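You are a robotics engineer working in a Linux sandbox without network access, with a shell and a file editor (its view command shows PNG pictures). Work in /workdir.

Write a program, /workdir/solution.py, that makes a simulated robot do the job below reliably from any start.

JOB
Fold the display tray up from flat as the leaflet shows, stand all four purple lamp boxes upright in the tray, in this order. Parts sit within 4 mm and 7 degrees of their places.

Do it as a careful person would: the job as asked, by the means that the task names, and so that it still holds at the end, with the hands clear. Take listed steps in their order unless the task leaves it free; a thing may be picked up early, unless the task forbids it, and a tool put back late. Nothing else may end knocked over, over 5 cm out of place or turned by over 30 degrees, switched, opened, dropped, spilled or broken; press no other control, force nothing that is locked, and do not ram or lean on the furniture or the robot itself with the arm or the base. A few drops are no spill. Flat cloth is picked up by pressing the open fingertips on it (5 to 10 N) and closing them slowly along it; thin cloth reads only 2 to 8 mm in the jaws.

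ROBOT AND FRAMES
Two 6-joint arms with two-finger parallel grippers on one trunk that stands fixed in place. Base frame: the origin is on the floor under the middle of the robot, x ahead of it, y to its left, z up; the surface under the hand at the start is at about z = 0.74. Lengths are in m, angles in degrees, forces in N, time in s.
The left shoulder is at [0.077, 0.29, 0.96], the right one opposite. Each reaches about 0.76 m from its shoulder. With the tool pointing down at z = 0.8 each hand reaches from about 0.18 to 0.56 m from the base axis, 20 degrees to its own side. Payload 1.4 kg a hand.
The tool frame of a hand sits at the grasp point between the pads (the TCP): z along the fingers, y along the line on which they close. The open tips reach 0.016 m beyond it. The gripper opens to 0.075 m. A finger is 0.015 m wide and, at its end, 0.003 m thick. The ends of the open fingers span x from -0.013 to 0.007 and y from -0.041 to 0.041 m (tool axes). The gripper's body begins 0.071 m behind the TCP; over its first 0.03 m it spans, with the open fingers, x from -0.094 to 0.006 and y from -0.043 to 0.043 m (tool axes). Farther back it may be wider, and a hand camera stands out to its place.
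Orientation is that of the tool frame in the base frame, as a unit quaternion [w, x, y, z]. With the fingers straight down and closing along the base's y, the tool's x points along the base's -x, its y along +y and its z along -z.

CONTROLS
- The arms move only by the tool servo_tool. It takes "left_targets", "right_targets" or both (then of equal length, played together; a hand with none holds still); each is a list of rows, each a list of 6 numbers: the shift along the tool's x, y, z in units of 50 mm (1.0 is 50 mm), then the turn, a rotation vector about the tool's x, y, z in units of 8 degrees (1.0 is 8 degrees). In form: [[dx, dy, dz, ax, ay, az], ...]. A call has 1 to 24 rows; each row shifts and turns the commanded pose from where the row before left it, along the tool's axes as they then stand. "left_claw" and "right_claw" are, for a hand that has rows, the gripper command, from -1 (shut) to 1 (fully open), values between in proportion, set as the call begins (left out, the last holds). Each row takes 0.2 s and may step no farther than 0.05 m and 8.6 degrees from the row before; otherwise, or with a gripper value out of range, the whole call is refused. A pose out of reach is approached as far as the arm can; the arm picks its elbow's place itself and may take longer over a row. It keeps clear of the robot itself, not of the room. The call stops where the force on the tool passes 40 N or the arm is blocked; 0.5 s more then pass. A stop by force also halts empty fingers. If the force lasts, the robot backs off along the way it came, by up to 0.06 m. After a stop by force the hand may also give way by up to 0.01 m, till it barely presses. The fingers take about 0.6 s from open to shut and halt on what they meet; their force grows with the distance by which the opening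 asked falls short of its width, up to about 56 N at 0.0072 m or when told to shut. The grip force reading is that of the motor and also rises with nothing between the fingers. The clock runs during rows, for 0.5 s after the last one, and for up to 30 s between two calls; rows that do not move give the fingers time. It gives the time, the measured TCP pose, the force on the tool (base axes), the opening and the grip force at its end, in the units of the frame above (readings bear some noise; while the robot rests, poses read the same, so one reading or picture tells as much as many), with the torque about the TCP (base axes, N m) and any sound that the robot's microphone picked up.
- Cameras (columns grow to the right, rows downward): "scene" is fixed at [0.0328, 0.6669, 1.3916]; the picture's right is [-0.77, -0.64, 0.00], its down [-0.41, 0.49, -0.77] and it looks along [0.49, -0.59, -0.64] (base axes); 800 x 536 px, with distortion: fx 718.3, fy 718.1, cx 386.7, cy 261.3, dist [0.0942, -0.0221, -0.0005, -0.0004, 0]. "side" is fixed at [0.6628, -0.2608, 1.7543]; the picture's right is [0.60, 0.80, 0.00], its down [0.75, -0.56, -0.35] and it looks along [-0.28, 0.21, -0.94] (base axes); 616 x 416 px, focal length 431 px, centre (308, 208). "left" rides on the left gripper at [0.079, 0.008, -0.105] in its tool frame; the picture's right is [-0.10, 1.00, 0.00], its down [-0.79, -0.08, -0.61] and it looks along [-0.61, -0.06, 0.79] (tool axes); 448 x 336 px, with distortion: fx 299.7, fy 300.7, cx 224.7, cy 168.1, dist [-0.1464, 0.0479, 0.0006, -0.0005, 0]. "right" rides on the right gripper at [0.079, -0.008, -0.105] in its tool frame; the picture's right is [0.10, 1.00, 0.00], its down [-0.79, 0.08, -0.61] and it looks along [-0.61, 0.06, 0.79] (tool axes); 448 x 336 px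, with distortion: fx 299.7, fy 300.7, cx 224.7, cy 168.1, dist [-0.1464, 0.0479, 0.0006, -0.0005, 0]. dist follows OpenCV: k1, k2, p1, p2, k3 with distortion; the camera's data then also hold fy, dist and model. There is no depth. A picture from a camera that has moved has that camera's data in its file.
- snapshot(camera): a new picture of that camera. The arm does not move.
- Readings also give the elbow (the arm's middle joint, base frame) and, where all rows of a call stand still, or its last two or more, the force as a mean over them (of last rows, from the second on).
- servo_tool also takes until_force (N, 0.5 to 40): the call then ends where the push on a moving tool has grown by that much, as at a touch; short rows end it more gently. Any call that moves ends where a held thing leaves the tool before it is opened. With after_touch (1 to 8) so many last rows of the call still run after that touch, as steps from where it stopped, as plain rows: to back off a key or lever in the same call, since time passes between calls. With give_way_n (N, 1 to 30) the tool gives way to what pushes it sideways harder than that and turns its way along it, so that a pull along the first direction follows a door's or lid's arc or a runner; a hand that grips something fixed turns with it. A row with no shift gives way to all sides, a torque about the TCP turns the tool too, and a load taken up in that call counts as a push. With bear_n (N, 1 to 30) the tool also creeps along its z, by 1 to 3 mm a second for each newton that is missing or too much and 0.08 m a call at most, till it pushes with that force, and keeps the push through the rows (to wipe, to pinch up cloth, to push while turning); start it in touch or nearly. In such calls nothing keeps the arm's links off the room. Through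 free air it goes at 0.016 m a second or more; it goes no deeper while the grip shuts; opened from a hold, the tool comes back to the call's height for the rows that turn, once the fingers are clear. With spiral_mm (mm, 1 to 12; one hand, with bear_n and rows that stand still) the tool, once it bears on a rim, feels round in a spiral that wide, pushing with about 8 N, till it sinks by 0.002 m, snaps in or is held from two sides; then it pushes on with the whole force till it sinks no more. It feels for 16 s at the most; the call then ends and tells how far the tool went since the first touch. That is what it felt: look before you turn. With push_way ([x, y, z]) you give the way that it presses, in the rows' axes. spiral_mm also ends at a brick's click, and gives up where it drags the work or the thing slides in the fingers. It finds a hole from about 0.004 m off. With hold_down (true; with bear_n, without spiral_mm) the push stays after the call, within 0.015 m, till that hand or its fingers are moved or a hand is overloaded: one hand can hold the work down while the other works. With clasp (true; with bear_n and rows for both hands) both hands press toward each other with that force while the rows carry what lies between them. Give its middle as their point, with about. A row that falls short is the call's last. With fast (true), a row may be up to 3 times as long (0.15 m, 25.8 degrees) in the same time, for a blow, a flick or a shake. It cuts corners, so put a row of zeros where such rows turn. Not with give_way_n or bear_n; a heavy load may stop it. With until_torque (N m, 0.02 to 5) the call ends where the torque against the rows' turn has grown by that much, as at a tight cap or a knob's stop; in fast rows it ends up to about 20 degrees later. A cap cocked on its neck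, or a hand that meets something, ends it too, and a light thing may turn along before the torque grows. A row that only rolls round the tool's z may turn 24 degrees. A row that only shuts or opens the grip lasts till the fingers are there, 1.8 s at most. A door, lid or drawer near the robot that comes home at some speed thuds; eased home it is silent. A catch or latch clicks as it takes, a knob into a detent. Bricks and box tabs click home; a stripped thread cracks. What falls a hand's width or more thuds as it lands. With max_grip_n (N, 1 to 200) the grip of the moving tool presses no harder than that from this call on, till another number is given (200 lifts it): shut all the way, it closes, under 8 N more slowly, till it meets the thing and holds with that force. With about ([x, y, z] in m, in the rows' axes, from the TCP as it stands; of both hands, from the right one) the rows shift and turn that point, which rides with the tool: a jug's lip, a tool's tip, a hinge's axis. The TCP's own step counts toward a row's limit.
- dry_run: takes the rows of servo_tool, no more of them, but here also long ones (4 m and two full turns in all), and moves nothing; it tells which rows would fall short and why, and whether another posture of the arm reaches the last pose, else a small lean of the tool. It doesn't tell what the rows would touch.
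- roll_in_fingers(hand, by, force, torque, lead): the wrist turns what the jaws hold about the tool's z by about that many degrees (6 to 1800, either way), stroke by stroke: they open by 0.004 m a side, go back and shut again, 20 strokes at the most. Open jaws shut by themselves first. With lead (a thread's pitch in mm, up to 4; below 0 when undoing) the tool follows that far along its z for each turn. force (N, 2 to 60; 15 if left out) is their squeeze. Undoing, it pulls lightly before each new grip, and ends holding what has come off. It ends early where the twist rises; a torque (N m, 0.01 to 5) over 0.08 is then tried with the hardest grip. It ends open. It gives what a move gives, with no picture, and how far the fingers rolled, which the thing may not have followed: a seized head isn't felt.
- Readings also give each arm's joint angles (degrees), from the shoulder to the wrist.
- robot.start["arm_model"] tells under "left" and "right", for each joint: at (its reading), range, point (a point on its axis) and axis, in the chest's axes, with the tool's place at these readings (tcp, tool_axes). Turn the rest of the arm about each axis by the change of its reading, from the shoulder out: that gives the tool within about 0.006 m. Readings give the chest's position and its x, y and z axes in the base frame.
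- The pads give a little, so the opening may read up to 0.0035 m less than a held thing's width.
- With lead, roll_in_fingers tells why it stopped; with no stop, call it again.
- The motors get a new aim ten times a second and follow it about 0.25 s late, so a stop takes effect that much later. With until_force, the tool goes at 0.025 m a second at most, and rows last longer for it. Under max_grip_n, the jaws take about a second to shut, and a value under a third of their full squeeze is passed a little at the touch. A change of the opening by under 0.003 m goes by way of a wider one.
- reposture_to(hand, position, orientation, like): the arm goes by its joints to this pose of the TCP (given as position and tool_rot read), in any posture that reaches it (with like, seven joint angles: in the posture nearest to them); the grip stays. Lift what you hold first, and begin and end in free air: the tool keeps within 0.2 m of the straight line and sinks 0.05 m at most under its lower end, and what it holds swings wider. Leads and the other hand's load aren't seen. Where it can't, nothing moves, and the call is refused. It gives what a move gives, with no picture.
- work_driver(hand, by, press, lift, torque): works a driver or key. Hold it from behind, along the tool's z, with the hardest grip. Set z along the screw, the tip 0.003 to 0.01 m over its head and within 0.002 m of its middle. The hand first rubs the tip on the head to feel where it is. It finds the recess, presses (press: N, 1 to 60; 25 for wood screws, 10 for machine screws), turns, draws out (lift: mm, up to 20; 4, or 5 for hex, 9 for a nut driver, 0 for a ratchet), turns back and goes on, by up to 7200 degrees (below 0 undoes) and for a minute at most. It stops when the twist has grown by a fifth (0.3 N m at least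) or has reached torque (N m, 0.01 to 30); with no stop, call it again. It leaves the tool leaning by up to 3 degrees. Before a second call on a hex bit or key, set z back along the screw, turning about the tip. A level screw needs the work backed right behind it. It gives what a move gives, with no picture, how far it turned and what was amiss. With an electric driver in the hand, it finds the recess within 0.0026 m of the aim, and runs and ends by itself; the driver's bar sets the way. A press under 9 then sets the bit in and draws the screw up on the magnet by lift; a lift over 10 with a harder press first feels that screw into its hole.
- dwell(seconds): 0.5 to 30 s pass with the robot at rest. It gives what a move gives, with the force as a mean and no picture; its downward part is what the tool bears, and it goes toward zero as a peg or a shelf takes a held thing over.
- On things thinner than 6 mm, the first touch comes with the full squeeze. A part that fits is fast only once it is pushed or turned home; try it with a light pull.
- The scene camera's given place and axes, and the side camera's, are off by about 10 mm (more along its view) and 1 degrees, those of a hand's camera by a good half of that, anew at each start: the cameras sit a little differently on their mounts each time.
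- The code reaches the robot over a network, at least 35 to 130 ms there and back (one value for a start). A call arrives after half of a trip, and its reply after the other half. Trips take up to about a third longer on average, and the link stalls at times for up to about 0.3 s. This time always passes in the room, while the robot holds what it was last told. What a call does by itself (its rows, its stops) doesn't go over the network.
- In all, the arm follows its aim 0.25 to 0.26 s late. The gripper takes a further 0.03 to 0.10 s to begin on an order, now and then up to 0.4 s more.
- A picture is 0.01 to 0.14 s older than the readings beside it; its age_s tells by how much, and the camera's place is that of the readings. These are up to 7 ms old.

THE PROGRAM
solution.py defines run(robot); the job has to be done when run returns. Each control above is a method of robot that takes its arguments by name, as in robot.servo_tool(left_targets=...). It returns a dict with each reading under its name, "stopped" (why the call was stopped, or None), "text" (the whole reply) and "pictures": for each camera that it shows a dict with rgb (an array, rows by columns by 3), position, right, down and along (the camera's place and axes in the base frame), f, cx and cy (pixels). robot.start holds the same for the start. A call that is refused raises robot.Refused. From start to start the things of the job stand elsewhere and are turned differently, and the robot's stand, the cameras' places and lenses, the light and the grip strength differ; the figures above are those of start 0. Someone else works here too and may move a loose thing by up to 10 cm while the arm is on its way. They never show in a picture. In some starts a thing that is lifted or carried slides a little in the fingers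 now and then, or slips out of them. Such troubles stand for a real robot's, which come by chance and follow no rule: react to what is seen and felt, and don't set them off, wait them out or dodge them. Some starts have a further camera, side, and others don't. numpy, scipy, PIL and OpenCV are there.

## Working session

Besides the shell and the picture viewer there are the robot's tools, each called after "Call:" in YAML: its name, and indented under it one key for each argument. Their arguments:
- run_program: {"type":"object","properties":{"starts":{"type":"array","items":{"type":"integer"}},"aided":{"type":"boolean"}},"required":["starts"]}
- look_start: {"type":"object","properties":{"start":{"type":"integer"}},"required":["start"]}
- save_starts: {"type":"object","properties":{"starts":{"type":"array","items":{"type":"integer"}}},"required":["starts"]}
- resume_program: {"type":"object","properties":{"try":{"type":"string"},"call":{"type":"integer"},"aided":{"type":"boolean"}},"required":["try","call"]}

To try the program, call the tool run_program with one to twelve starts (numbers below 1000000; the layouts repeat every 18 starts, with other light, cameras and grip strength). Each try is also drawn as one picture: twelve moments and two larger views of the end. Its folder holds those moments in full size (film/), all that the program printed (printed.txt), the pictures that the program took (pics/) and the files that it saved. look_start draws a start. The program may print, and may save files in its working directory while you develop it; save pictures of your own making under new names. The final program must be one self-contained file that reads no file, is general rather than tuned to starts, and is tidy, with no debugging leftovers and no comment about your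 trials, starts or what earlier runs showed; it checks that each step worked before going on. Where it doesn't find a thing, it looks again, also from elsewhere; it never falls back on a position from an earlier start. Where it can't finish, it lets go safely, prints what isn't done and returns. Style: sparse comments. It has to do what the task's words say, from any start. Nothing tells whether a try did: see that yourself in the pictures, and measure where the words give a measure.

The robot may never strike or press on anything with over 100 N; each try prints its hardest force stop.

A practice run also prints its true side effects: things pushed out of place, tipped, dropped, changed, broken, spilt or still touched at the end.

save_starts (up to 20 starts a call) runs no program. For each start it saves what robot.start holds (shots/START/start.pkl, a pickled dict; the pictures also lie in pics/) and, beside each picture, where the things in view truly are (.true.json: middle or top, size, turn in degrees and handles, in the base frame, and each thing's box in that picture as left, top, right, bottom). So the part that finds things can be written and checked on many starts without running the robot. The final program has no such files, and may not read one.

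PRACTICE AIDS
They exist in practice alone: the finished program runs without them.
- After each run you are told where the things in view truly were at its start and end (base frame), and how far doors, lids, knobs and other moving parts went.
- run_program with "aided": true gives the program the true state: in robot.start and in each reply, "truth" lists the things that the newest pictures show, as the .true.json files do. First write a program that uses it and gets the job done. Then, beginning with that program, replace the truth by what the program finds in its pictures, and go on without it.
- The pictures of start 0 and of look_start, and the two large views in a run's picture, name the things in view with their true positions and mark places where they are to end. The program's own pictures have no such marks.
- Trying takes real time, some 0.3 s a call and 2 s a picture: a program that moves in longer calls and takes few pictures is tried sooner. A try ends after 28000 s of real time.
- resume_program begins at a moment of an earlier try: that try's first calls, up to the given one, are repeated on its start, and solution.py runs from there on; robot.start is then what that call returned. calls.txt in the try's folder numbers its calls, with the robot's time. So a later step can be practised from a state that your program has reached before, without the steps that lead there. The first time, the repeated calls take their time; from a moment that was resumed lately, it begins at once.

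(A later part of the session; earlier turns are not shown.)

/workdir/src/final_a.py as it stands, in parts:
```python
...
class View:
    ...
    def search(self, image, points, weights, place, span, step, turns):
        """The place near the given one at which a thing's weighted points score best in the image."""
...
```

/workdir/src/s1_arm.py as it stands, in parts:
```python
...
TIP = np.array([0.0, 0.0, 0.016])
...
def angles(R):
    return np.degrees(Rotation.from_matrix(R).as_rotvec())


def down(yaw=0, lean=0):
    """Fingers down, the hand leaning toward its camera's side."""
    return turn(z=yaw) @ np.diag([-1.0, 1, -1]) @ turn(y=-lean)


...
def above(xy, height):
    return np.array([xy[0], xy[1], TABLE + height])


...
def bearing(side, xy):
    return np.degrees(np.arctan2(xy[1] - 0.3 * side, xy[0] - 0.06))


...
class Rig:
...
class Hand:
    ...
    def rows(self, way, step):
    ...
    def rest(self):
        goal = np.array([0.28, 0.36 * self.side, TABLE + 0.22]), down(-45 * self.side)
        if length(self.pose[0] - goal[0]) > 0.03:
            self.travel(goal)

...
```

```bash
cd /workdir; cat src/s1_arm.py
```

```text
"""Folds the display tray as the leaflet shows, then stands the four lamp boxes in it."""
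from collections import Counter, deque
from itertools import product

import cv2
import numpy as np
from scipy.optimize import least_squares
from scipy.spatial.transform import Rotation

TABLE = 0.74
OPEN = 0.075
UP = np.array([0.0, 0.0, 1.0])
TIP = np.array([0.0, 0.0, 0.016])
WRIST = np.array([-0.0442, 0.0, -0.1663])
UPPER_ARM, FOREARM, CUFF, ELBOW_BEND, STRETCH = 0.264, 0.2523, 0.074, 13.76, 0.5145
JOINT_LIMITS = np.array([140, 115, 172, 86.5, 86.5, 116])
STIFFNESS = np.array([80, 80, 80, 10, 10, 10])


class Unfinished(Exception):
    pass


# ---------------------------------------------------------------- geometry

def turn(x=0, y=0, z=0):
    return cv2.Rodrigues(np.radians([x, y, z]))[0]


def angles(R):
    return np.degrees(Rotation.from_matrix(R).as_rotvec())


def down(yaw=0, lean=0):
    """Fingers down, the hand leaning toward its camera's side."""
    return turn(z=yaw) @ np.diag([-1.0, 1, -1]) @ turn(y=-lean)


def length(v):
    return np.linalg.norm(v, axis=-1)


def above(xy, height):
    return np.array([xy[0], xy[1], TABLE + height])


def placed(points, place):
    """From the frame of a thing at place (x, y, yaw) on the table to the base frame."""
    return points @ turn(z=place[2]).T + above(place, 0)


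def local(xy, place):
    return (xy - place[:2]) @ turn(z=place[2])[:2, :2]


def outside(xy, place, half):
    """The distance from a rectangle on the table, below zero inside it."""
    d = np.abs(local(xy, place)) - half
    return length(np.maximum(d, 0)) + np.minimum(d.max(-1), 0)


def bearing(side, xy):
    return np.degrees(np.arctan2(xy[1] - 0.3 * side, xy[0] - 0.06))


def solve(side, pose):
    """The six joint angles for a pose of the tool, and how far the arm must stretch for it."""
    p, R = pose
    w = p + R @ WRIST - [0.06, 0.3 * side, 0.96]
    az = np.arctan2(w[1], w[0])
    out, across = np.array([np.cos(az), np.sin(az), 0]), np.array([-np.sin(az), np.cos(az), 0])
    pitch = np.arctan2(R[:, 2] @ out, -R[2, 2])
    r, h = w @ out - 0.02 - CUFF * np.sin(pitch), w[2] + CUFF * np.cos(pitch)
    a, b, d = UPPER_ARM, FOREARM, np.clip(np.hypot(r, h), 0.05, STRETCH)
    shoulder = np.pi / 2 - np.arctan2(h, r) - np.arccos((a * a + d * d - b * b) / (2 * a * d))
    elbow = np.pi + np.radians(ELBOW_BEND) - np.arccos((a * a + b * b - d * d) / (2 * a * b))
    x0 = -out * np.cos(pitch) - UP * np.sin(pitch)
    roll = np.arctan2(-x0 @ R[:, 1], x0 @ R[:, 0])
    q = [az, shoulder, elbow, np.pi - pitch - shoulder - elbow, np.arcsin(R[:, 2] @ across), roll]
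    return np.degrees(q), np.hypot(r, h)


def slack(side, pose):
    """Roughly how many degrees the arm has to spare in this pose."""
    q, stretch = solve(side, pose)
    return min((STRETCH - stretch) * 400, *(JOINT_LIMITS - np.abs(q)))


def chain(side, q):
    """The tool's pose, and each joint's axis with a point on it."""
    az, shoulder, elbow, wrist, yaw, roll = np.radians(q)
    out, across = np.array([np.cos(az), np.sin(az), 0]), np.array([-np.sin(az), np.cos(az), 0])

    def ray(a):
        return out * np.sin(a) + UP * np.cos(a)

    cuff, ahead = ray(shoulder + elbow + wrist), ray(shoulder + elbow + wrist - np.pi / 2)
    links = [[0.06, 0.3 * side, 0.96], 0.02 * out, UPPER_ARM * ray(shoulder),
             FOREARM * ray(shoulder + elbow - np.radians(ELBOW_BEND)), CUFF * cuff, np.zeros(3)]
    points = np.cumsum(links, axis=0)
    z, y = cuff * np.cos(yaw) + across * np.sin(yaw), across * np.cos(yaw) - cuff * np.sin(yaw)
    R = np.array([y * np.sin(roll) - ahead * np.cos(roll), y * np.cos(roll) + ahead * np.sin(roll), z]).T
    return (points[-1] - R @ WRIST, R), np.array([UP, across, across, across, ahead, z]), points


def forward(side, q):
    return chain(side, q)[0]


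# ---------------------------------------------------------------- moving

class Rig:
    def __init__(self, robot):
        self.robot, self.last, self.clicks = robot, robot.start, 0
        self.hands = self.left, self.right = Hand(self, "left", 1), Hand(self, "right", -1)

    def call(self, control, **args):
        self.last = getattr(self.robot, control)(**args)
        self.clicks += "click" in str(self.last.get("heard", ""))
        trace_reply(self)  #D
        if self.last["stopped"]:
            for hand in self.hands:
                hand.aim, hand.in_step = hand.reading, False

    def play(self, ways, width=None, step=0.04, wait=0, **args):
        """Moves the hands together through their poses; False if they didn't get to the end."""
        rows = {hand: hand.rows(way, step) for hand, way in ways.items()}
        count = max(1, wait + max(map(len, rows.values())))
        for first in range(0, count, 24):
            for hand, own in rows.items():
                args[hand.name + "_targets"] = (own + [[0.0] * 6] * count)[first:min(first + 24, count)]
                if width is not None:
                    args[hand.name + "_claw"] = float(np.clip(2 * width / OPEN - 1, -1, 1))
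            self.call("servo_tool", **args)
            if self.last["stopped"] or any("as far as" in key or "short" in key for key in self.last):
                for hand in rows:
                    hand.aim, hand.in_step = hand.reading, False
                return False
        return True

    def travel(self, goals, height=0.13, **args):
        """Takes the hands through free air, their tips this high on the way."""
        self.play({hand: hand.route(goal, height) for hand, goal in goals.items()}, **args)
        for hand, goal in goals.items():
            if not hand.in_step:
                hand.regain(goal)

    def dwell(self, seconds):
        self.call("dwell", seconds=seconds)


class Hand:
    """One arm. Poses are true ones; the joints' errors found by its camera are taken off each command."""

    def __init__(self, rig, name, side):
        self.rig, self.name, self.side = rig, name, side
        self.errors, self.mount = np.zeros(9), None
        self.aim, self.in_step = self.reading, False

    @property
    def reading(self):
        w, *v = self.rig.last[self.name + "_tool_rot"]
        return np.array(self.rig.last[self.name + "_position"], float), Rotation.from_quat([*v, w]).as_matrix()

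    @property
    def pose(self):
        return forward(self.side, solve(self.side, self.reading)[0] + self.errors[:6])

    @property
    def width(self):
        return self.rig.last[self.name + "_grip_width"]

    @property
    def other(self):
        return self.rig.right if self.side > 0 else self.rig.left

    def command(self, pose):
        q = solve(self.side, pose)[0] - self.errors[:6]
        return forward(self.side, np.clip(q, -JOINT_LIMITS, JOINT_LIMITS))

    def at(self, point, R, force=(0, 0, 0), spot=TIP):
        """The pose to ask for so that this spot of the tool is at the point and pushes with the force."""
        trace_reach(self, point, R, spot)  #D
        q = solve(self.side, (point - R @ spot, R))[0]
        _, axes, pivots = chain(self.side, q)
        return forward(self.side, q + np.degrees(np.cross(axes, point - pivots) @ force / STIFFNESS))

    def rows(self, way, step):
        rows = []
        for goal in way:
            (p, R), self.aim = self.aim, self.command(goal)
            shift, swing = self.aim[0] - p, angles(R.T @ self.aim[1])
            n = max(1, int(np.ceil(max(length(shift) / step, length(swing) / 8))))
            for _ in range(n):
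                rows.append(np.r_[R.T @ shift / n / 0.05, swing / n / 8].tolist())
                R = R @ turn(*swing / n)
        return rows

    def clears_trunk(self, way, margin):
        rows, (p, R) = [], self.aim
        for q, Q in (self.command((point - [margin, 0, 0], rot)) for point, rot in way):
            rows.append(np.r_[R.T @ (q - p) / 0.05, angles(R.T @ Q) / 8].tolist())
            p, R = q, Q
        self.other.rest()
        text = self.rig.robot.dry_run(**{self.name + "_targets": rows})["text"]
        trace_dry(text)  #D
        return "fall short" not in text

    def route(self, goal, height):
        ends = [(p + UP * max(0, TABLE + height - (p + R @ TIP)[2]), R) for p, R in (self.pose, goal)]
        qa, qb = (solve(self.side, end)[0] for end in ends)
        shares = np.linspace(0, 1, 2 + int(np.abs(qb - qa).max() / 22))
        return [(ends[0][0] * (1 - t) + ends[1][0] * t, forward(self.side, qa * (1 - t) + qb * t)[1])
                for t in shares] + [goal]

    def regain(self, goal):
        """After a stop the commanded pose is only roughly known; a move by joints sets it anew."""
        p, R = self.command(goal)
        x, y, z, w = Rotation.from_matrix(R).as_quat().tolist()
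        try:
            self.rig.call("reposture_to", hand=self.name, position=p.tolist(), orientation=[w, x, y, z])
            if not self.rig.last["stopped"]:
                self.aim, self.in_step = (p, R), True
        except self.rig.robot.Refused:
            trace("REFUSED reposture", self.name, p)  #D
            self.go(goal)

    def go(self, *way, **args):
        return self.rig.play({self: way}, **args)

    def travel(self, goal, height=0.13, **args):
        self.rig.travel({self: goal}, height, **args)

    def rest(self):
        goal = np.array([0.28, 0.36 * self.side, TABLE + 0.22]), down(-45 * self.side)
        if length(self.pose[0] - goal[0]) > 0.03:
            self.travel(goal)

    def view(self):
        return View(self.rig.robot.snapshot(camera=self.name)["pictures"][self.name], self)


class Work:
    """A hand in the tray's frame, which is mirrored for the right hand so that +y is its own end."""

    def __init__(self, hand, place):
        self.hand, self.origin = hand, above(place, 0)
        self.mirror = np.diag([1.0, hand.side, 1.0])
        self.axes = turn(z=place[2]) @ self.mirror

    def at(self, point, R, force=(0, 0, 0), spot=TIP):
        return self.hand.at(self.origin + self.axes @ point, self.axes @ R @ self.mirror,
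                            self.axes @ force, self.mirror @ spot)

    def point(self, spot=TIP):
        p, R = self.hand.pose
        return self.axes.T @ (p + R @ self.mirror @ spot - self.origin)

    def rot(self):
        return self.axes.T @ self.hand.pose[1] @ self.mirror
```

```bash
cd /workdir; cat src/s3_room.py; cat src/dbg.py
```

```text
# ---------------------------------------------------------------- the table and the boxes

SIDE, TALL, BULB, GRIP_DEPTH = 0.054, 0.097, 0.062, 0.018
INNER_END, RIM = 0.1173, 0.056
HULL = np.array([(x, y, z) for y in (-0.045, 0, 0.045)
                 for x, z in ((0, 0.016), (-0.045, -0.071), (-0.094, -0.071), (-0.09, -0.17), (0.1, -0.105))])
CELL = 0.005
GRID = np.stack(np.meshgrid(np.arange(0.1, 0.8, CELL), np.arange(-0.7, 0.7, CELL), indexing="ij"), axis=-1)


def level(xy, height):
    return np.concatenate([xy, np.full_like(xy[..., :1], TABLE + height)], axis=-1)


def cell(image, xy):
    return sample(np.float32(image), ((xy - GRID[0, 0]) / CELL)[..., ::-1])


def locate_boxes(views, count, known=()):
    """Roughly where boxes stand: columns that show purple in some pictures and green in none."""
    purple, found = [view.purple.copy() for view in views], list(known)
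    block = np.array(list(product((-0.045, 0.045), (-0.045, 0.045), (-0.005, TALL + 0.015))))
    columns = [[view.project(level(GRID, z)) for z in (0.012, 0.035, 0.06, 0.085)] for view in views]
    shown = sum(sample(np.abs(view.card) + view.purple, uv) for view, own in zip(views, columns) for uv in own)
    against = sum(sample(view.table + 0.3 * (view.card > 0), uv) for view, own in zip(views, columns) for uv in own)
    while len(found) < len(known) + count:
        for (view, mask), box in product(zip(views, purple), found):
            corners = placed(block, box)
            if ((corners - view.p) @ view.R)[:, 2].min() > 0.03:
                cv2.fillConvexPoly(mask, cv2.convexHull(view.project(corners).astype(np.int32)), 0)
        votes = sum(sample(mask, uv) for mask, own in zip(purple, columns) for uv in own)
        score = cv2.blur(np.float32((votes - against) / (shown + 3)), (7, 7))
        trace("box score %.2f" % score.max(), GRID.reshape(-1, 2)[score.argmax()])  #D
        if score.max() < 0.1:
            break
        found.append(np.r_[GRID.reshape(-1, 2)[score.argmax()], 0])
    return found[len(known):]


def find_face(view, near, span, height=TALL, turns=np.arange(0, 90, 7.5)):
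    """A box's upper face, a purple patch of known size: how well it shows (0 to 1), and its place."""
    ring = np.array([p for t in np.linspace(-0.85, 0.85, 10) for s in (-1, 1) for p in ((t, s), (s, t))])
    weights = np.repeat(np.float32([1, -1]) / len(ring), len(ring))

    def points(margin):
        return np.vstack([np.c_[ring * (SIDE / 2 + d), np.full(len(ring), height)] for d in (-margin, margin)])

    score, near = view.search(view.purple, points(0.003), weights, near, span, 0.003, turns)
    soft = cv2.GaussianBlur(view.purple, (0, 0), 1.5)
    return score, view.search(soft, points(0.0015), weights, near, 0.004, 0.0007, np.arange(-6, 6.1, 1.5))[1]


def find_bulb(view, near, reach):
    """The pixel at the middle of the yellow bulb printed on a box's side, if that shows within reach."""
    _, _, stats, middles = cv2.connectedComponentsWithStats(np.uint8(view.yellow))
    return next((at for at, area in zip(middles[1:], stats[1:, 4]) if area > 600 and length(at - near) < reach), None)


def grip_pose(box, yaw, lean, lift=0.0, back=0.0):
    """The hand on an upright box, or drawn back from it along the fingers.

    Fingers that point back serve for boxes close to the trunk, and so take them by the far edge."""
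    R, beyond = down(yaw, lean), turn(z=yaw) @ [0.016 * (lean < 0), 0, 0]
    return above(box, TALL - GRIP_DEPTH + lift) + beyond - back * R[:, 2], R


def grip_slack(side, xy, yaw, lean):
    return min(slack(side, grip_pose(xy, yaw, lean, lift=0.012)), slack(side, grip_pose(xy, yaw, lean, back=0.06)))


class Bench:
    """Where the table has been seen free, and where the boxes stand: loose ones, and those in the tray."""

    def __init__(self, tray):
        self.tray, self.seen, self.boxes, self.filled = tray, np.zeros(GRID.shape[:2], bool), [], []
        self.leaflet = None

    def in_tray(self, along):
        return np.r_[placed(np.array([0, along, 0]), self.tray.place)[:2], self.tray.place[2]]

    def stowed(self):
        return [self.in_tray(along) for along in self.filled]

    def slot(self, side):
        """Where along the tray a box from this side is let down, and where it is then slid to."""
        stops = sorted([-INNER_END - SIDE / 2, *self.filled, INNER_END + SIDE / 2])
        low, high = max(zip(stops, stops[1:]), key=lambda gap: gap[1] - gap[0])
        tight = high - SIDE if side > 0 else low + SIDE
        play = min(0.011, (high - low) / 2 - SIDE)
        return tight - side * play, tight - side * (play if len(self.filled) == 3 else 0.001)

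    def note(self, view):
        self.seen |= (view.at(view.table, level(GRID, 0)) > 0.9) & (length(GRID - view.p[:2]) < 0.55)

    def front_edge(self):
        middle = self.seen[:, np.abs(GRID[0, :, 1]) < 0.25].mean(axis=1)
        return GRID[np.argmax(middle > 0.4 * middle.max()), 0, 0]

    def free(self):
        free = self.seen | (outside(GRID, self.tray.place, (WALL_EDGE, FLAP_EDGE)) < 0.015)
        for box in self.boxes:
            free |= length(GRID - box[:2]) < 0.045
        return cv2.morphologyEx(np.uint8(free), cv2.MORPH_CLOSE, np.ones((5, 5)))

    def room(self):
        """How far each cell is from anything that is not table: its edges, the leaflet, what is still unseen."""
        return cv2.distanceTransform(np.pad(self.free(), 1), cv2.DIST_L2, 5)[1:-1, 1:-1] * CELL

    def find_leaflet(self):
        """For each y, the x at which the leaflet's stand begins."""
        covered = (1 - self.free()) * (GRID[..., 0] > 0.45) * (np.abs(GRID[..., 1]) < 0.42)
        covered = cv2.dilate(cv2.morphologyEx(covered, cv2.MORPH_OPEN, np.ones((9, 13))), np.ones((1, 7)))
        self.leaflet = np.where(covered, GRID[..., 0], 2).min(axis=0)

    def leaflet_gap(self, pose):
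        """How far the hand stays from the leaflet, which leans back."""
        x, y, z = (pose[0] + HULL @ pose[1].T).T
        return (np.interp(y, GRID[0, :, 1], self.leaflet) + 0.3 * (z - TABLE) - x).min()

    def gap(self, pose):
        """How far the hand stays from the leaflet and from all boxes."""
        points = pose[0] + HULL @ pose[1].T
        from_boxes = np.maximum(self.distance(points[:, :2]) - 0.038, points[:, 2] - TABLE - TALL)
        return min(self.leaflet_gap(pose), from_boxes.min())

    def distance(self, xy, but=None):
        others = [box for box in self.boxes if box is not but] + self.stowed()
        return np.min([length(xy - box[:2]) for box in others], axis=0)

    def crowding(self, box, xy, yaw, lean):
        """How far the hand would reach into other boxes or the leaflet."""
        p, R = grip_pose(xy, yaw, lean)
        parts = [(p + R @ [x, y, 0], 0.008) for x in (-0.015, 0.005) for y in (-0.046, 0.046)]
        for spot, size in (([0.079, 0, -0.105], 0.03), ([-0.07, 0.02, -0.095], 0.035), ([-0.07, -0.02, -0.095], 0.035)):
            parts += [(p + R @ spot, size)] * int((p + R @ spot)[2] < TABLE + TALL + size)
        return max(0, 0.01 - self.leaflet_gap((p, R)),
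                   *(0.038 + size - self.distance(point[:2], box) for point, size in parts))

    def lane(self, box, goal):
        """A way for a carried box, straight or by one turning point, no higher than it need be: rows of x, y, lift."""
        vias = np.vstack([(box[:2] + goal) / 2, GRID[::6, ::6].reshape(-1, 2)])
        t = np.linspace(0, 1, 16)[:, None, None]
        lanes = np.concatenate([box[:2] + t * (vias - box[:2]), vias + t[1:] * (goal - vias)])
        rim = RIM if self.tray.angle("wall", FRONT) > 45 else 0
        lifts = np.maximum((self.distance(lanes, box) < 0.088) * (TALL + 0.006),
                           (outside(lanes, self.tray.place, (CREASE, END)) < 0.06) * rim)
        astray = np.maximum(0, 0.045 - cell(self.room(), lanes)).mean(axis=0)
        best = np.argmin(length(vias - box[:2]) + length(vias - goal) + 4 * lifts.max(axis=0) + 100 * astray)
        lifts = np.lib.stride_tricks.sliding_window_view(np.pad(lifts[:, best], 1), 3).max(axis=1)
        return np.c_[lanes[:, best], lifts + 0.016]


class Carrier:
    """One hand taking up one upright box, and carrying it."""

    def __init__(self, box, hand, yaw, lean):
        self.box, self.hand, self.yaw, self.lean = box, hand, yaw, lean
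        self.offset, self.trim, self.sight = np.zeros(3), np.zeros(3), None

    def pose(self, xy, yaw, lift):
        p, R = grip_pose(xy, yaw, self.lean, lift)
        return p + turn(z=yaw) @ self.offset + self.trim, R

    def position(self, height=0.0):
        """Where the held box's axis is, this far above its foot."""
        (p, R), (q, Q) = self.hand.pose, grip_pose((0, 0), 0, self.lean)
        return p + R @ Q.T @ (above((0, 0), height) - q - self.offset)

    def holds(self):
        return abs(self.hand.width - SIDE) < 0.006

    def take(self, exact):
        """For exact placing the bulb must show, as it tells how the box sits in the fingers."""
        hand, goal = self.hand, grip_pose(self.box, self.yaw, self.lean)
        hand.go(goal, step=0.015, wait=1)
        trace("down", ((hand.pose[0] - goal[0]) * 1000).round(1))  #D
        if length(hand.pose[0] - goal[0]) < 0.014:
            hand.go(width=0, wait=3, max_grip_n=25)
            view, face = hand.view(), turn(z=self.yaw) @ [-SIDE / 2, 0, 0]
            self.sight = find_bulb(view, view.project(above(self.box, BULB) + face), 50)
            if self.sight is not None:
                self.box[:2] = (view.meet(self.sight, BULB) - face)[:2]
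            trace_box(None, "took %s" % self.sight, self.box, hand.width)  #D
            if self.holds() and (self.sight is not None or not exact):
                self.offset = turn(z=-self.yaw) @ (hand.pose[0] - grip_pose(self.box, self.yaw, self.lean)[0])
                return True
        self.leave()
        return False

    def steady(self):
        """Whether the box still sits in the fingers as it was taken."""
        view = self.hand.view()  #D
        trace_box(None, "steady %s %s" % (self.sight, find_bulb(view, self.sight, 70)), np.r_[self.position(TALL / 2)[:2], self.yaw], "z %.3f" % self.position(TALL / 2)[2])  #D
        return self.holds() and find_bulb(self.hand.view(), self.sight, 7) is not None

    def carry(self, lane, yaw):
        """The box's place is kept up to date in case it gets away."""
        way = [self.pose(row, heading, row[2]) for row, heading in zip(lane, np.linspace(self.yaw, yaw, len(lane)))]
        keep = [0, *(i for i in range(1, len(lane) - 1) if i % 3 == 0 or np.ptp(lane[i - 1:i + 2, 2])), -1]
        done = self.hand.go(*[way[i] for i in keep], step=0.025, wait=1)
        self.box[:], self.yaw = (*self.position()[:2], yaw), yaw
        return done and self.holds()

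    def reach(self, xy, lift):
        """A slow move, of which the soft arm's miss is taken off the next; False if something is in the way."""
        done = self.hand.go(self.pose(xy, self.yaw, lift), step=0.01, wait=1)
        miss = above(xy, lift) - self.position()
        self.trim[:2] = np.clip(self.trim[:2] + 0.8 * miss[:2], -0.008, 0.008)
        self.box[:2] = self.position()[:2]
        trace_box(None, "reach %.3f" % lift, self.box, (miss * 1000).round(1))  #D
        return done and self.holds() and miss[2] > -0.008

    def set_down(self, xy):
        if self.holds():
            self.hand.go(self.pose(xy, self.yaw, 0.008), step=0.02)
            self.reach(xy, -0.004)
        self.leave()

    def leave(self):
        self.hand.go(width=OPEN, wait=3, max_grip_n=200)
        p, R = self.hand.pose
        self.hand.go((p - 0.06 * R[:, 2] + 0.015 * UP, R), step=0.02, wait=1)



# ================================================================ development only
import pickle, base64, zlib, sys
np.set_printoptions(precision=3, suppress=True, linewidth=220)
DEV = dict(calls=0, t=0, truth={}, boxes=[], shots=[], job=None)
def trace(*a): print('%d/%.0f' % (DEV['calls'], DEV['t']), *a, file=open('log.txt', 'a'))
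def note_truth(r):
    boxes = [x for x in r.get('truth') or [] if x['name'].startswith('purple')]
    DEV['boxes'] = boxes
    for x in r.get('truth') or []:
        if x['name'].startswith('display'): DEV['truth'][x['name'][13:]] = x
def short(name): return ''.join(w[0] for w in name.split())
def truth_line():
    T = DEV['truth']
    if '' not in T: return ''
    t = T['']
    return '| ' + ' '.join('%s=%.0f' % (short(k), x['now']) for k, x in sorted(T.items()) if k and abs(x['now']) > 1.5) + ' T%s' % [*t['centre'][:2], round((t['yaw'] + 180) % 180 - 90), t['tilt']]
PLAIN = ('stopped', 'text', 'position', 'tool_rot', 'wrist_force', 'mean force', '_moment', 'grip_width', 'gripper_force', 'joint angles', 'elbow', 'allow a turn', 'chest', 'truth', 'pictures', 'stops so far')
def trace_reply(rig):
    r = rig.last; DEV['calls'] += 1; DEV['t'] = r['t']; note_truth(r)
    for k in r:
        if k != 't' and not any(w in k for w in PLAIN): trace('  EXTRA', k, str(r[k])[:200])
    if r['stopped']: trace('  STOP', r['stopped'][:150])
def trace_reach(hand, point, R, spot):
    s = slack(hand.side, (point - R @ spot, R)); f = sys._getframe(2)
    names = []
    while f and len(names) < 3: names.append(f.f_code.co_name); f = f.f_back
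    if s < -1.5 and 'look' not in names: trace('  REACH %.0f' % s, hand.name, names, solve(hand.side, (point - R @ spot, R))[0].round())
def label(name):
    side = {1: 'l', -1: 'r'}; k = {1: 'b', -1: 'f'}
    return k[name[1]] + 'w' if name[0] == 'wall' else side[name[2]] + k[name[1]] + 'e' if name[0] == 'ear' else side[name[1]] + {'outer': 'ow', 'top': 'wt', 'inner': 'iw'}[name[0]]
def trace_fit(tray, view, state, surprise, hits, share, moved):
    est = ' '.join('%s=%.0f' % (label(n), a) for n, a in zip(tray.shape.names[1:], state[21:]) if abs(a) > 1.5)
    trace('fit', view.hand.name[0], 'sur %.0f hits %d sh %.2f%s' % (surprise, hits, share, ' MOVED' * (moved > .01)), est, '[%.3f %.3f %.1f]' % tuple(state[18:21]), truth_line())
def load(self):
    last, name = self.hand.rig.last, self.hand.name
    return self.axes.T @ last.get(name + "_mean force", last[name + "_wrist_force"])
def trace_work(work, tag, *more):
    h = work.hand
    trace(tag, h.name[0], (work.point() * 1000).round(1), 'F', (-load(work)).round().astype(int), 'w %.1f' % (h.width * 1000), *more, truth_line())
def trace_drag(rig, goals, *more):
    trace('drag', [((h.pose[0] + h.pose[1] @ TIP - g) * 1000).round() for h, g in goals.items()], *more, truth_line())
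def trace_dry(text):
    DEV['calls'] += 1; trace('dry', text[:300].replace('\n', ' '))
def trace_box(job, tag, place, *more):
    near = sorted(DEV['boxes'], key=lambda b: length(np.array(b['centre'][:2]) - place[:2]))[:1]
    trace(tag, place, *more, *['err %s yaw %.0f z %.3f tilt %s' % (((place[:2] - b['centre'][:2]) * 1000).round(1), (place[2] - b['yaw'] + 45) % 90 - 45, b['centre'][2], b['tilt']) for b in near])
def job_state(job):
    return dict(tray=(job.tray.state, job.tray.doubt), mounts=[h.mount for h in job.rig.hands], bench={k: v for k, v in job.bench.__dict__.items() if k != 'tray'}, truth=DEV['truth'], calls=DEV['calls'],
                rest={k: v for k, v in job.__dict__.items() if k not in ('rig', 'tray', 'bench') and not callable(v)})
def trace_step(job, task):
    trace('=====', task, truth_line(), *[h.errors.round(1) for h in job.rig.hands])
    pickle.dump(job_state(job), open('ck_%s.pkl' % '_'.join(task.split()[:3]), 'wb')); pickle.dump(DEV['shots'], open('shots.pkl', 'wb'))
def traced_view(self):
    r = self.rig.robot.snapshot(camera=self.name); DEV['calls'] += 1; note_truth(r); job = DEV['job']; pic = r['pictures'][self.name]
    DEV['shots'].append(dict(call=DEV['calls'], hand=self.name, reading=self.reading, width=self.width, pic={k: v for k, v in pic.items() if k != 'rgb'}, state=job.tray.state.copy(), doubt=job.tray.doubt.copy(),
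                             mount=self.mount, truth=dict(DEV['truth']), boxes=DEV['boxes'], by=[sys._getframe(i).f_code.co_name for i in (1, 2)]))
    return View(pic, self)
Hand.view = traced_view
def trace_start(job, steps):
    DEV['job'] = job; note_truth(job.rig.last)
    if RESUME:
        s = pickle.loads(zlib.decompress(base64.b64decode(RESUME)))
        job.tray.state, job.tray.doubt = s['tray']; job.bench.__dict__.update(s['bench']); job.__dict__.update(s['rest']); DEV['truth'] = {**s['truth'], **DEV['truth']}; DEV['calls'] = s['calls']
        for h, m in zip(job.rig.hands, s['mounts']): h.mount, h.errors = m, job.tray.state[job.tray.slots[h]]
    return HOOK(job, steps[FIRST:LAST])
def HOOK(job, steps): return steps
```

```bash
cd /workdir; grep -l "robot's body" runs/0[56]*/log.txt | while read f; do echo "== $f $(grep -c "EXTRA.*robot's body" $f)"; grep -B2 "EXTRA.*robot's body" $f | cut -c1-190 | head -8; done | head -120; ls runs/065_start105; sed -n 55,75p runs/065_start105/calls.txt | cut -c1-200
```

```text
== runs/050_start5/log.txt 1
79/124 fit l sur 8 hits 144 sh 1.00  [0.370 -0.114 39.8] |  T[0.367, -0.108, 41, 0]
79/124 ===== raising the front wall |  T[0.367, -0.108, 41, 0] [ 0.2  0.3 -0.4 -1.  -0.8 -1.9  0.2 -0.2 -0.2] [-1.   0.  -0.4  0.5 -0.2  0.   0.1 -0.5  0.1]
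80/125   EXTRA left hand out of reach, approached as far as the arm can row 5 (row 5: the arm would meet the robot's body; short by 0.03 m and 0.0 degrees)
== runs/051_start10/log.txt 38
69/107 down [1.  2.5 3. ]
71/109 took [252.105 111.993] [ 0.252  0.073 30.   ] 0.0527 err [-5.6  3.4] yaw 0 z 0.789 tilt 0
72/112   EXTRA right hand out of reach, approached as far as the arm can row 11 (row 11: the arm would meet the robot's body; short by 0.005 m and 0.0 degrees)
73/113   EXTRA right hand out of reach, approached as far as the arm can row 1 (row 1: the arm would meet the robot's body; short by 0.004 m and 7.0 degrees)
74/114   EXTRA right hand out of reach, approached as far as the arm can row 1 (row 1: the arm would meet the robot's body; short by 0.01 m and 7.0 degrees)
--
355/660 plan left yaw -48 lean 12 (array([0.376, 0.072]), np.float64(-89.7113303956569))
358/667 face 1.00 [  0.196  -0.107 133.476] err [-3.6 -8.8] yaw 0 z 0.788 tilt 0
== runs/051_start14/log.txt 0
== runs/051_start9/log.txt 0
== runs/052_start10/log.txt 0
== runs/056_start19/log.txt 0
== runs/056_start27/log.txt 0
== runs/058_start23/log.txt 1
86/128 fit l sur 9 hits 140 sh 0.72  [0.368 -0.114 39.8] |  T[0.367, -0.108, 41, 0]
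86/128 ===== raising the front wall |  T[0.367, -0.108, 41, 0] [ 0.   0.1  0.  -1.2 -0.8 -2.3  0.1  0.  -0.2] [-0.8  0.  -0.3  0.7 -0.4  0.3  0.3 -0.8  0.1]
87/130   EXTRA left hand out of reach, approached as far as the arm can row 5 (row 5: the arm would meet the robot's body; short by 0.031 m and 0.0 degrees)
== runs/058_start27/log.txt 0
== runs/058_start28/log.txt 0
== runs/058_start30/log.txt 0
== runs/058_start32/log.txt 0
== runs/061_start41/log.txt 1
100/143 fit l sur 8 hits 127 sh 0.98  [0.369 -0.115 39.6] |  T[0.367, -0.108, 41, 0]
100/143 ===== raising the front wall |  T[0.367, -0.108, 41, 0] [ 0.3  0.1 -0.3 -1.  -1.2 -1.7  0.1 -0.8 -0.2] [-0.9  0.1 -0.4  0.7 -0.3 -0.1 -0.6  0.   0.1]
101/144   EXTRA left hand out of reach, approached as far as the arm can row 5 (row 5: the arm would meet the robot's body; short by 0.034 m and 0.0 degrees)
== runs/061_start42/log.txt 0
== runs/061_start45/log.txt 0
== runs/061_start46/log.txt 0
== runs/061_start48/log.txt 0
== runs/061_start50/log.txt 0
== runs/062_start55/log.txt 2
41/61 reach -0.004 [  0.355  -0.502 -34.796] [-0.3 -0.7 -5. ] err [-6.7 -5. ] yaw -1 z 0.789 tilt 1
44/64 parked 0.99 [  0.356  -0.501 -33.296] err [-6.  -5.3] yaw 1 z 0.788 tilt 0
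46/69   EXTRA left hand out of reach, approached as far as the arm can row 7 (row 7: the arm would meet the robot's body; short by 0.023 m and 1.0 degrees)
46/69 REFUSED reposture left [0.138 0.234 0.928]
47/70   EXTRA left hand out of reach, approached as far as the arm can row 1 (row 1: the arm would meet the robot's body; short by 0.023 m and 1.0 degrees)
== runs/062_start78/log.txt 0
== runs/065_start105/log.txt 11
60/105 drag [array([-1.,  1.,  1.]), array([ 1., -0.,  4.])] [(35, 4), (30, np.float64(3.6))] {1: 1, -1: 1} |  T[0.398, -0.012, 7, 0]
61/108 drag [array([5., 2., 1.]), array([ 10., -14.,   4.])] |  T[0.371, -0.02, 18, 0]
62/109   EXTRA left hand out of reach, approached as far as the arm can row 1 (row 1: the arm would meet the robot's body; short by 0.005 m and 0.0 degrees)
62/109 drag [array([5., 2., 1.]), array([-5., 22.,  4.])] |  T[0.352, 0.009, 21, 0]
63/110   EXTRA left hand out of reach, approached as far as the arm can row 1 (row 1: the arm would meet the robot's body; short by 0.014 m and 2.0 degrees)
68/119 fit l sur 2 hits 168 sh 0.99  [0.341 0.004 22.7] |  T[0.34, 0.001, 22, 0]
70/123 drag [array([ 1., -1.,  1.]), array([1., 0., 1.])] [(0, 4), (0, 4)] {1: -1, -1: -1} |  T[0.34, 0.001, 22, 0]
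71/124   EXTRA left hand out of reach, approached as far as the arm can row 1 (row 1: the arm would meet the robot's body; short by 0.009 m and 1.0 degrees)
calls.txt
ck_clearing_room_to.pkl
ck_end.pkl
ck_finding_the_blank.pkl
ck_raising_the_front.pkl
film
film.png
log.txt
pics
printed.txt
shots.pkl
solution.py
55 94.3 s servo_tool
56 96.8 s servo_tool
57 99.1 s servo_tool
58 99.2 s snapshot
59 102.8 s servo_tool
60 104.6 s servo_tool
61 108.1 s servo_tool
62 108.9 s servo_tool
63 109.8 s servo_tool
64 113.3 s servo_tool
65 114.2 s reposture_to
66 117.9 s servo_tool
67 118.8 s reposture_to
68 119.0 s snapshot
69 122.0 s servo_tool
70 123.4 s servo_tool
71 124.4 s servo_tool
72 125.2 s servo_tool
73 126.1 s servo_tool
74 129.0 s servo_tool
75 130.0 s reposture_to
```

```bash
cd /workdir; cat src/build.py; cat > tmp/probe.py <<'EOF'
def run(robot):
    rig = Rig(robot); h = rig.left
    rig.right.rest(); h.rest()
    for z in (0.0, -0.015):
      for y in (0.10, 0.14, 0.18):
        for dyaw in (0, -40, 40):
          for lean in (-15, 0, 15, 35):
            rows, (p, R) = [], h.aim
            xs = np.arange(0.40, 0.165, -0.01)
            for x in xs:
                Q = down(bearing(1, (x, y)) + dyaw, lean); q = above((x, y), z) - Q @ TIP
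                rows.append(np.r_[R.T @ (q - p) / 0.05, angles(R.T @ Q) / 8].tolist()); p, R = q, Q
            t = robot.dry_run(left_targets=rows)["text"]
            print(z, y, dyaw, lean, t[:330].replace('\n', ' '))
EOF
cp solution.py tmp/solution_before_probe.py
python3 - <<'EOF'
s=open('/workdir/src/s1_arm.py').read()
s='\n'.join(l for l in s.split('\n') if not l.rstrip().endswith('#D'))
open('/workdir/solution.py','w').write(s+'\n'+open('/workdir/tmp/probe.py').read())
EOF
```

```text
import sys, base64, zlib, re
# build.py final | build.py dev [first last [checkpoint [hook]]]
src = ''.join(open('/workdir/src/%s.py' % n).read() for n in ('s1_arm', 's2_see', 's3_room', 's4_fold', 's5_job'))
a = sys.argv[1:] + [None] * 5
if a[0] == 'final':
    src = ''.join(l for l in src.splitlines(True) if not l.rstrip().endswith('#D'))
else:
    ck = base64.b64encode(zlib.compress(open(a[3], 'rb').read())).decode() if a[3] and a[3] != '-' else ''
    src += open('/workdir/src/dbg.py').read() + 'FIRST, LAST, RESUME = %s, %s, %r\n' % (a[1] or 0, a[2] or 99, ck) + (open(a[4]).read() if a[4] else '')
compile(src, 'solution.py', 'exec'); open('/workdir/solution.py', 'w').write(src); print(len(src.splitlines()), 'lines')
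```

Call:
run_program:
  starts: [105]
  aided: true

```text
start 105: the program ran to its end; ended at 17 s after 76 calls; force stops 0; side effects: none; picture: runs/066_start105/film.png
truly, at the start (base frame, m): display tray middle [0.363, -0.128, 0.741], turned -84.0 degrees; purple lamp box middle [0.495, 0.204, 0.788], turned 86.0 degrees; purple lamp box middle [0.42, 0.282, 0.788], turned 172.0 degrees; purple lamp box middle [0.61, -0.486, 0.788], turned -166.0 degrees; purple lamp box middle [0.282, -0.524, 0.788], turned 2.0 degrees; display tray right front ear middle [0.306, -0.277, 0.741], turned to 0.0 degrees (shut 90.0, open 0.0); display tray right outer wall middle [0.378, -0.28, 0.741], turned to 0.0 degrees (shut 90.0, open 0.0); display tray right wall top middle [0.381, -0.31, 0.741], turned to -0.0 degrees (shut 90.0, open 0.0); display tray right inner wall middle [0.384, -0.339, 0.741], turned to -0.0 degrees (shut 90.0, open 0.0); display tray front wall middle [0.29, -0.135, 0.741], turned to -0.0 degrees (shut 90.0, open 0.0); display tray right back ear middle [0.448, -0.263, 0.741], turned to 0.0 degrees (shut 90.0, open 0.0); display tray back wall middle [0.436, -0.121, 0.741], turned to -0.0 degrees (shut 90.0, open 0.0); display tray left front ear middle [0.278, 0.006, 0.741], turned to 0.0 degrees (shut 90.0, open 0.0); display tray left outer wall middle [0.348, 0.024, 0.741], turned to 0.0 degrees (shut 90.0, open 0.0); display tray left back ear middle [0.42, 0.02, 0.741], turned to 0.0 degrees (shut 90.0, open 0.0); display tray left wall top middle [0.345, 0.053, 0.741], turned to -0.0 degrees (shut 90.0, open 0.0)
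truly, at the end (base frame, m): display tray middle [0.363, -0.128, 0.741], turned -84.0 degrees; purple lamp box middle [0.495, 0.204, 0.788], turned 86.0 degrees; purple lamp box middle [0.42, 0.282, 0.788], turned 172.0 degrees; purple lamp box middle [0.61, -0.486, 0.788], turned -166.0 degrees; purple lamp box middle [0.282, -0.524, 0.788], turned 2.0 degrees; display tray right front ear middle [0.306, -0.277, 0.741], turned to 0.0 degrees (shut 90.0, open 0.0); display tray right inner wall middle [0.384, -0.339, 0.741], turned to -0.0 degrees (shut 90.0, open 0.0); display tray right wall top middle [0.381, -0.31, 0.741], turned to -0.0 degrees (shut 90.0, open 0.0); display tray right outer wall middle [0.378, -0.28, 0.741], turned to 0.0 degrees (shut 90.0, open 0.0); display tray right back ear middle [0.448, -0.263, 0.741], turned to 0.0 degrees (shut 90.0, open 0.0); display tray front wall middle [0.29, -0.135, 0.741], turned to -0.0 degrees (shut 90.0, open 0.0); display tray back wall middle [0.436, -0.121, 0.741], turned to -0.0 degrees (shut 90.0, open 0.0); display tray left inner wall middle [0.342, 0.082, 0.741], turned to -0.0 degrees (shut 90.0, open 0.0); display tray left wall top middle [0.345, 0.053, 0.741], turned to -0.0 degrees (shut 90.0, open 0.0); display tray left outer wall middle [0.348, 0.024, 0.741], turned to 0.0 degrees (shut 90.0, open 0.0); display tray left front ear middle [0.278, 0.006, 0.741], turned to 0.0 degrees (shut 90.0, open 0.0)
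truly, parts that move: display tray right front ear turns from 90 (shut) to 0 (open) degrees: 0 at the start, 0 to 0 on the way, 0 at the end; display tray right outer wall turns from 90 (shut) to 0 (open) degrees: 0 at the start, 0 to 0 on the way, 0 at the end; display tray right wall top turns from 90 (shut) to 0 (open) degrees: -0 at the start, -0 to -0 on the way, -0 at the end; display tray right inner wall turns from 90 (shut) to 0 (open) degrees: -0 at the start, -0 to -0 on the way, -0 at the end; display tray front wall turns from 90 (shut) to 0 (open) degrees: -0 at the start, -0 to -0 on the way, -0 at the end; display tray right back ear turns from 90 (shut) to 0 (open) degrees: 0 at the start, 0 to 0 on the way, 0 at the end; display tray back wall turns from 90 (shut) to 0 (open) degrees: -0 at the start, -0 to -0 on the way, -0 at the end; display tray left front ear turns from 90 (shut) to 0 (open) degrees: 0 at the start, 0 to 0 on the way, 0 at the end
 degrees; no clear posture reaches the last pose from here; it does with the tool turned by [22.0, 20.0, 0.0] degrees about the base axes)
-0.015 0.18 0 0 left hand would fall short: row 17, 18, 19, 20, 21, 22, 23, 24 (row 17: the arm would meet the robot's body; short by 0.005 m and 1.0 degrees; no clear posture reaches the last pose from here)
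-0.015 0.18 0 15 left hand would fall short: row 14, 15, 16, 17, 18, 19, 20, 21, 22, 23, 24 (row 14: the arm would meet the robot's body; short by 0.013 m and 1.0 degrees; no clear posture reaches the last pose from here)
-0.015 0.18 0 35 left hand would fall short: row 11, 12, 13, 14, 15, 16, 17, 18, 19, 20, 21, 22, 23, 24 (row 11: the arm would meet the robot's body; short by 0.007 m and 1.0 degrees; no clear posture reaches the last pose from here)
-0.015 0.18 -40 -15 left hand would fall short: row 20, 21, 22, 23, 24 (row 20: the arm would meet the robot's body; short by 0.013 m and 2.0 degrees; no clear posture reaches the last pose from here)
-0.015 0.18 -40 0 left hand would fall short: row 19, 20, 21, 22, 23, 24 (row 19: the arm would meet the robot's body; short by 0.008 m and 1.0 degrees; no clear posture reaches the last pose from here)
-0.015 0.18 -40 15 left hand would fall short: row 19, 20, 21, 22, 23, 24 (row 19: the arm would meet the robot's body; short by 0.011 m and 2.0 degrees; no clear posture reaches the last pose from here)
-0.015 0.18 -40 35 left hand would fall short: row 18, 19, 20, 21, 22, 23, 24 (row 18: the arm would meet the robot's body; short by 0.005 m and 1.0 degrees; no clear posture reaches the last pose from here)
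-0.015 0.18 40 -15 every row is in reach
-0.015 0.18 40 0 left hand would fall short: row 16, 17, 18, 19, 20, 21, 22, 23, 24 (row 16: the arm would meet the robot's body; short by 0.01 m and 1.0 degrees; no clear posture reaches the last pose from here; it does with the tool turned by [2.0, 15.0, 0.0] degrees about the base axes)
-0.015 0.18 40 15 left hand would fall short: row 12, 13, 14, 15, 16, 17, 18, 19, 20, 21, 22, 23, 24 (row 12: the arm would meet the robot's body; short by 0.006 m and 1.0 degrees; no clear posture reaches the last pose from here; it does with the tool turned by [4.0, 30.0, 0.0] degrees about the base axes)
-0.015 0.18 40 35 left hand would fall short: row 10, 11, 12, 13, 14, 15, 16, 17, 18, 19, 20, 21, 22, 23, 24 (row 10: the arm would meet the robot's body; short by 0.012 m and 1.0 degrees; no clear posture reaches the last pose from here)
```

```bash
cd /workdir; python3 - <<'EOF'
import re
for l in open('runs/066_start105/printed.txt'):
    a=l.split()
    m=re.search(r'short: row (\d+)',l)
    why=re.search(r'\(row \d+: ([^;]*)',l)
    print(a[:4], 'first bad x %.2f'%(0.41-0.01*int(m.group(1))) if m else 'ok', why.group(1)[:40] if why else '')
EOF
```

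```text
['0.0', '0.1', '0', '-15'] first bad x 0.20 the arm would meet the robot's body
['0.0', '0.1', '0', '0'] first bad x 0.21 the arm would meet the robot's body
['0.0', '0.1', '0', '15'] first bad x 0.25 the arm would meet the robot's body
['0.0', '0.1', '0', '35'] first bad x 0.28 the arm would meet the robot's body
['0.0', '0.1', '-40', '-15'] first bad x 0.22 the arm would meet the robot's body
['0.0', '0.1', '-40', '0'] first bad x 0.22 the arm would meet the robot's body
['0.0', '0.1', '-40', '15'] first bad x 0.22 the arm would meet the robot's body
['0.0', '0.1', '-40', '35'] first bad x 0.22 the arm would meet the robot's body
['0.0', '0.1', '40', '-15'] first bad x 0.17 the arm would meet the robot's body
['0.0', '0.1', '40', '0'] first bad x 0.18 the arm would meet the robot's body
['0.0', '0.1', '40', '15'] first bad x 0.29 the arm would meet the robot's body
['0.0', '0.1', '40', '35'] first bad x 0.32 the arm would meet the robot's body
['0.0', '0.14', '0', '-15'] first bad x 0.19 the arm would meet the robot's body
['0.0', '0.14', '0', '0'] first bad x 0.21 the arm would meet the robot's body
['0.0', '0.14', '0', '15'] first bad x 0.26 the arm would meet the robot's body
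['0.0', '0.14', '0', '35'] first bad x 0.29 the arm would meet the robot's body
['0.0', '0.14', '-40', '-15'] first bad x 0.22 the arm would meet the robot's body
['0.0', '0.14', '-40', '0'] first bad x 0.22 the arm would meet the robot's body
['0.0', '0.14', '-40', '15'] first bad x 0.22 the arm would meet the robot's body
['0.0', '0.14', '-40', '35'] first bad x 0.22 the arm would meet the robot's body
['0.0', '0.14', '40', '-15'] ok 
['0.0', '0.14', '40', '0'] first bad x 0.18 the arm would meet the robot's body
['0.0', '0.14', '40', '15'] first bad x 0.29 the arm would meet the robot's body
['0.0', '0.14', '40', '35'] first bad x 0.32 the arm would meet the robot's body
['0.0', '0.18', '0', '-15'] first bad x 0.19 the arm would meet the robot's body
['0.0', '0.18', '0', '0'] first bad x 0.20 the arm would meet the robot's body
['0.0', '0.18', '0', '15'] first bad x 0.27 the arm would meet the robot's body
['0.0', '0.18', '0', '35'] first bad x 0.30 the arm would meet the robot's body
['0.0', '0.18', '-40', '-15'] first bad x 0.21 the arm would meet the robot's body
['0.0', '0.18', '-40', '0'] first bad x 0.22 the arm would meet the robot's body
['0.0', '0.18', '-40', '15'] first bad x 0.22 the arm would meet the robot's body
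['0.0', '0.18', '-40', '35'] first bad x 0.23 the arm would meet the robot's body
['0.0', '0.18', '40', '-15'] ok 
['0.0', '0.18', '40', '0'] first bad x 0.18 the arm would meet the robot's body
['0.0', '0.18', '40', '15'] first bad x 0.29 the arm would meet the robot's body
['0.0', '0.18', '40', '35'] first bad x 0.32 the arm would meet the robot's body
['-0.015', '0.1', '0', '-15'] first bad x 0.20 the arm would meet the robot's body
['-0.015', '0.1', '0', '0'] first bad x 0.22 the arm would meet the robot's body
['-0.015', '0.1', '0', '15'] first bad x 0.25 the arm would meet the robot's body
['-0.015', '0.1', '0', '35'] first bad x 0.28 the arm would meet the robot's body
['-0.015', '0.1', '-40', '-15'] first bad x 0.22 the arm would meet the robot's body
['-0.015', '0.1', '-40', '0'] first bad x 0.22 the arm would meet the robot's body
['-0.015', '0.1', '-40', '15'] first bad x 0.22 the arm would meet the robot's body
['-0.015', '0.1', '-40', '35'] first bad x 0.22 the arm would meet the robot's body
['-0.015', '0.1', '40', '-15'] first bad x 0.17 the arm would meet the robot's body
['-0.015', '0.1', '40', '0'] first bad x 0.25 the arm would meet the robot's body
['-0.015', '0.1', '40', '15'] first bad x 0.29 the arm would meet the robot's body
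['-0.015', '0.1', '40', '35'] first bad x 0.31 the arm would meet the robot's body
['-0.015', '0.14', '0', '-15'] first bad x 0.19 the arm would meet the robot's body
['-0.015', '0.14', '0', '0'] first bad x 0.23 the arm would meet the robot's body
['-0.015', '0.14', '0', '15'] first bad x 0.26 the arm would meet the robot's body
['-0.015', '0.14', '0', '35'] first bad x 0.29 the arm would meet the robot's body
['-0.015', '0.14', '-40', '-15'] first bad x 0.22 the arm would meet the robot's body
['-0.015', '0.14', '-40', '0'] first bad x 0.22 the arm would meet the robot's body
['-0.015', '0.14', '-40', '15'] first bad x 0.22 the arm would meet the robot's body
['-0.015', '0.14', '-40', '35'] first bad x 0.22 the arm would meet the robot's body
['-0.015', '0.14', '40', '-15'] ok 
['-0.015', '0.14', '40', '0'] first bad x 0.25 the arm would meet the robot's body
['-0.015', '0.14', '40', '15'] first bad x 0.29 the arm would meet the robot's body
['-0.015', '0.14', '40', '35'] first bad x 0.31 the arm would meet the robot's body
['-0.015', '0.18', '0', '-15'] first bad x 0.19 the arm would meet the robot's body
['-0.015', '0.18', '0', '0'] first bad x 0.24 the arm would meet the robot's body
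['-0.015', '0.18', '0', '15'] first bad x 0.27 the arm would meet the robot's body
['-0.015', '0.18', '0', '35'] first bad x 0.30 the arm would meet the robot's body
['-0.015', '0.18', '-40', '-15'] first bad x 0.21 the arm would meet the robot's body
['-0.015', '0.18', '-40', '0'] first bad x 0.22 the arm would meet the robot's body
['-0.015', '0.18', '-40', '15'] first bad x 0.22 the arm would meet the robot's body
['-0.015', '0.18', '-40', '35'] first bad x 0.23 the arm would meet the robot's body
['-0.015', '0.18', '40', '-15'] ok 
['-0.015', '0.18', '40', '0'] first bad x 0.25 the arm would meet the robot's body
['-0.015', '0.18', '40', '15'] first bad x 0.29 the arm would meet the robot's body
['-0.015', '0.18', '40', '35'] first bad x 0.31 the arm would meet the robot's body
```

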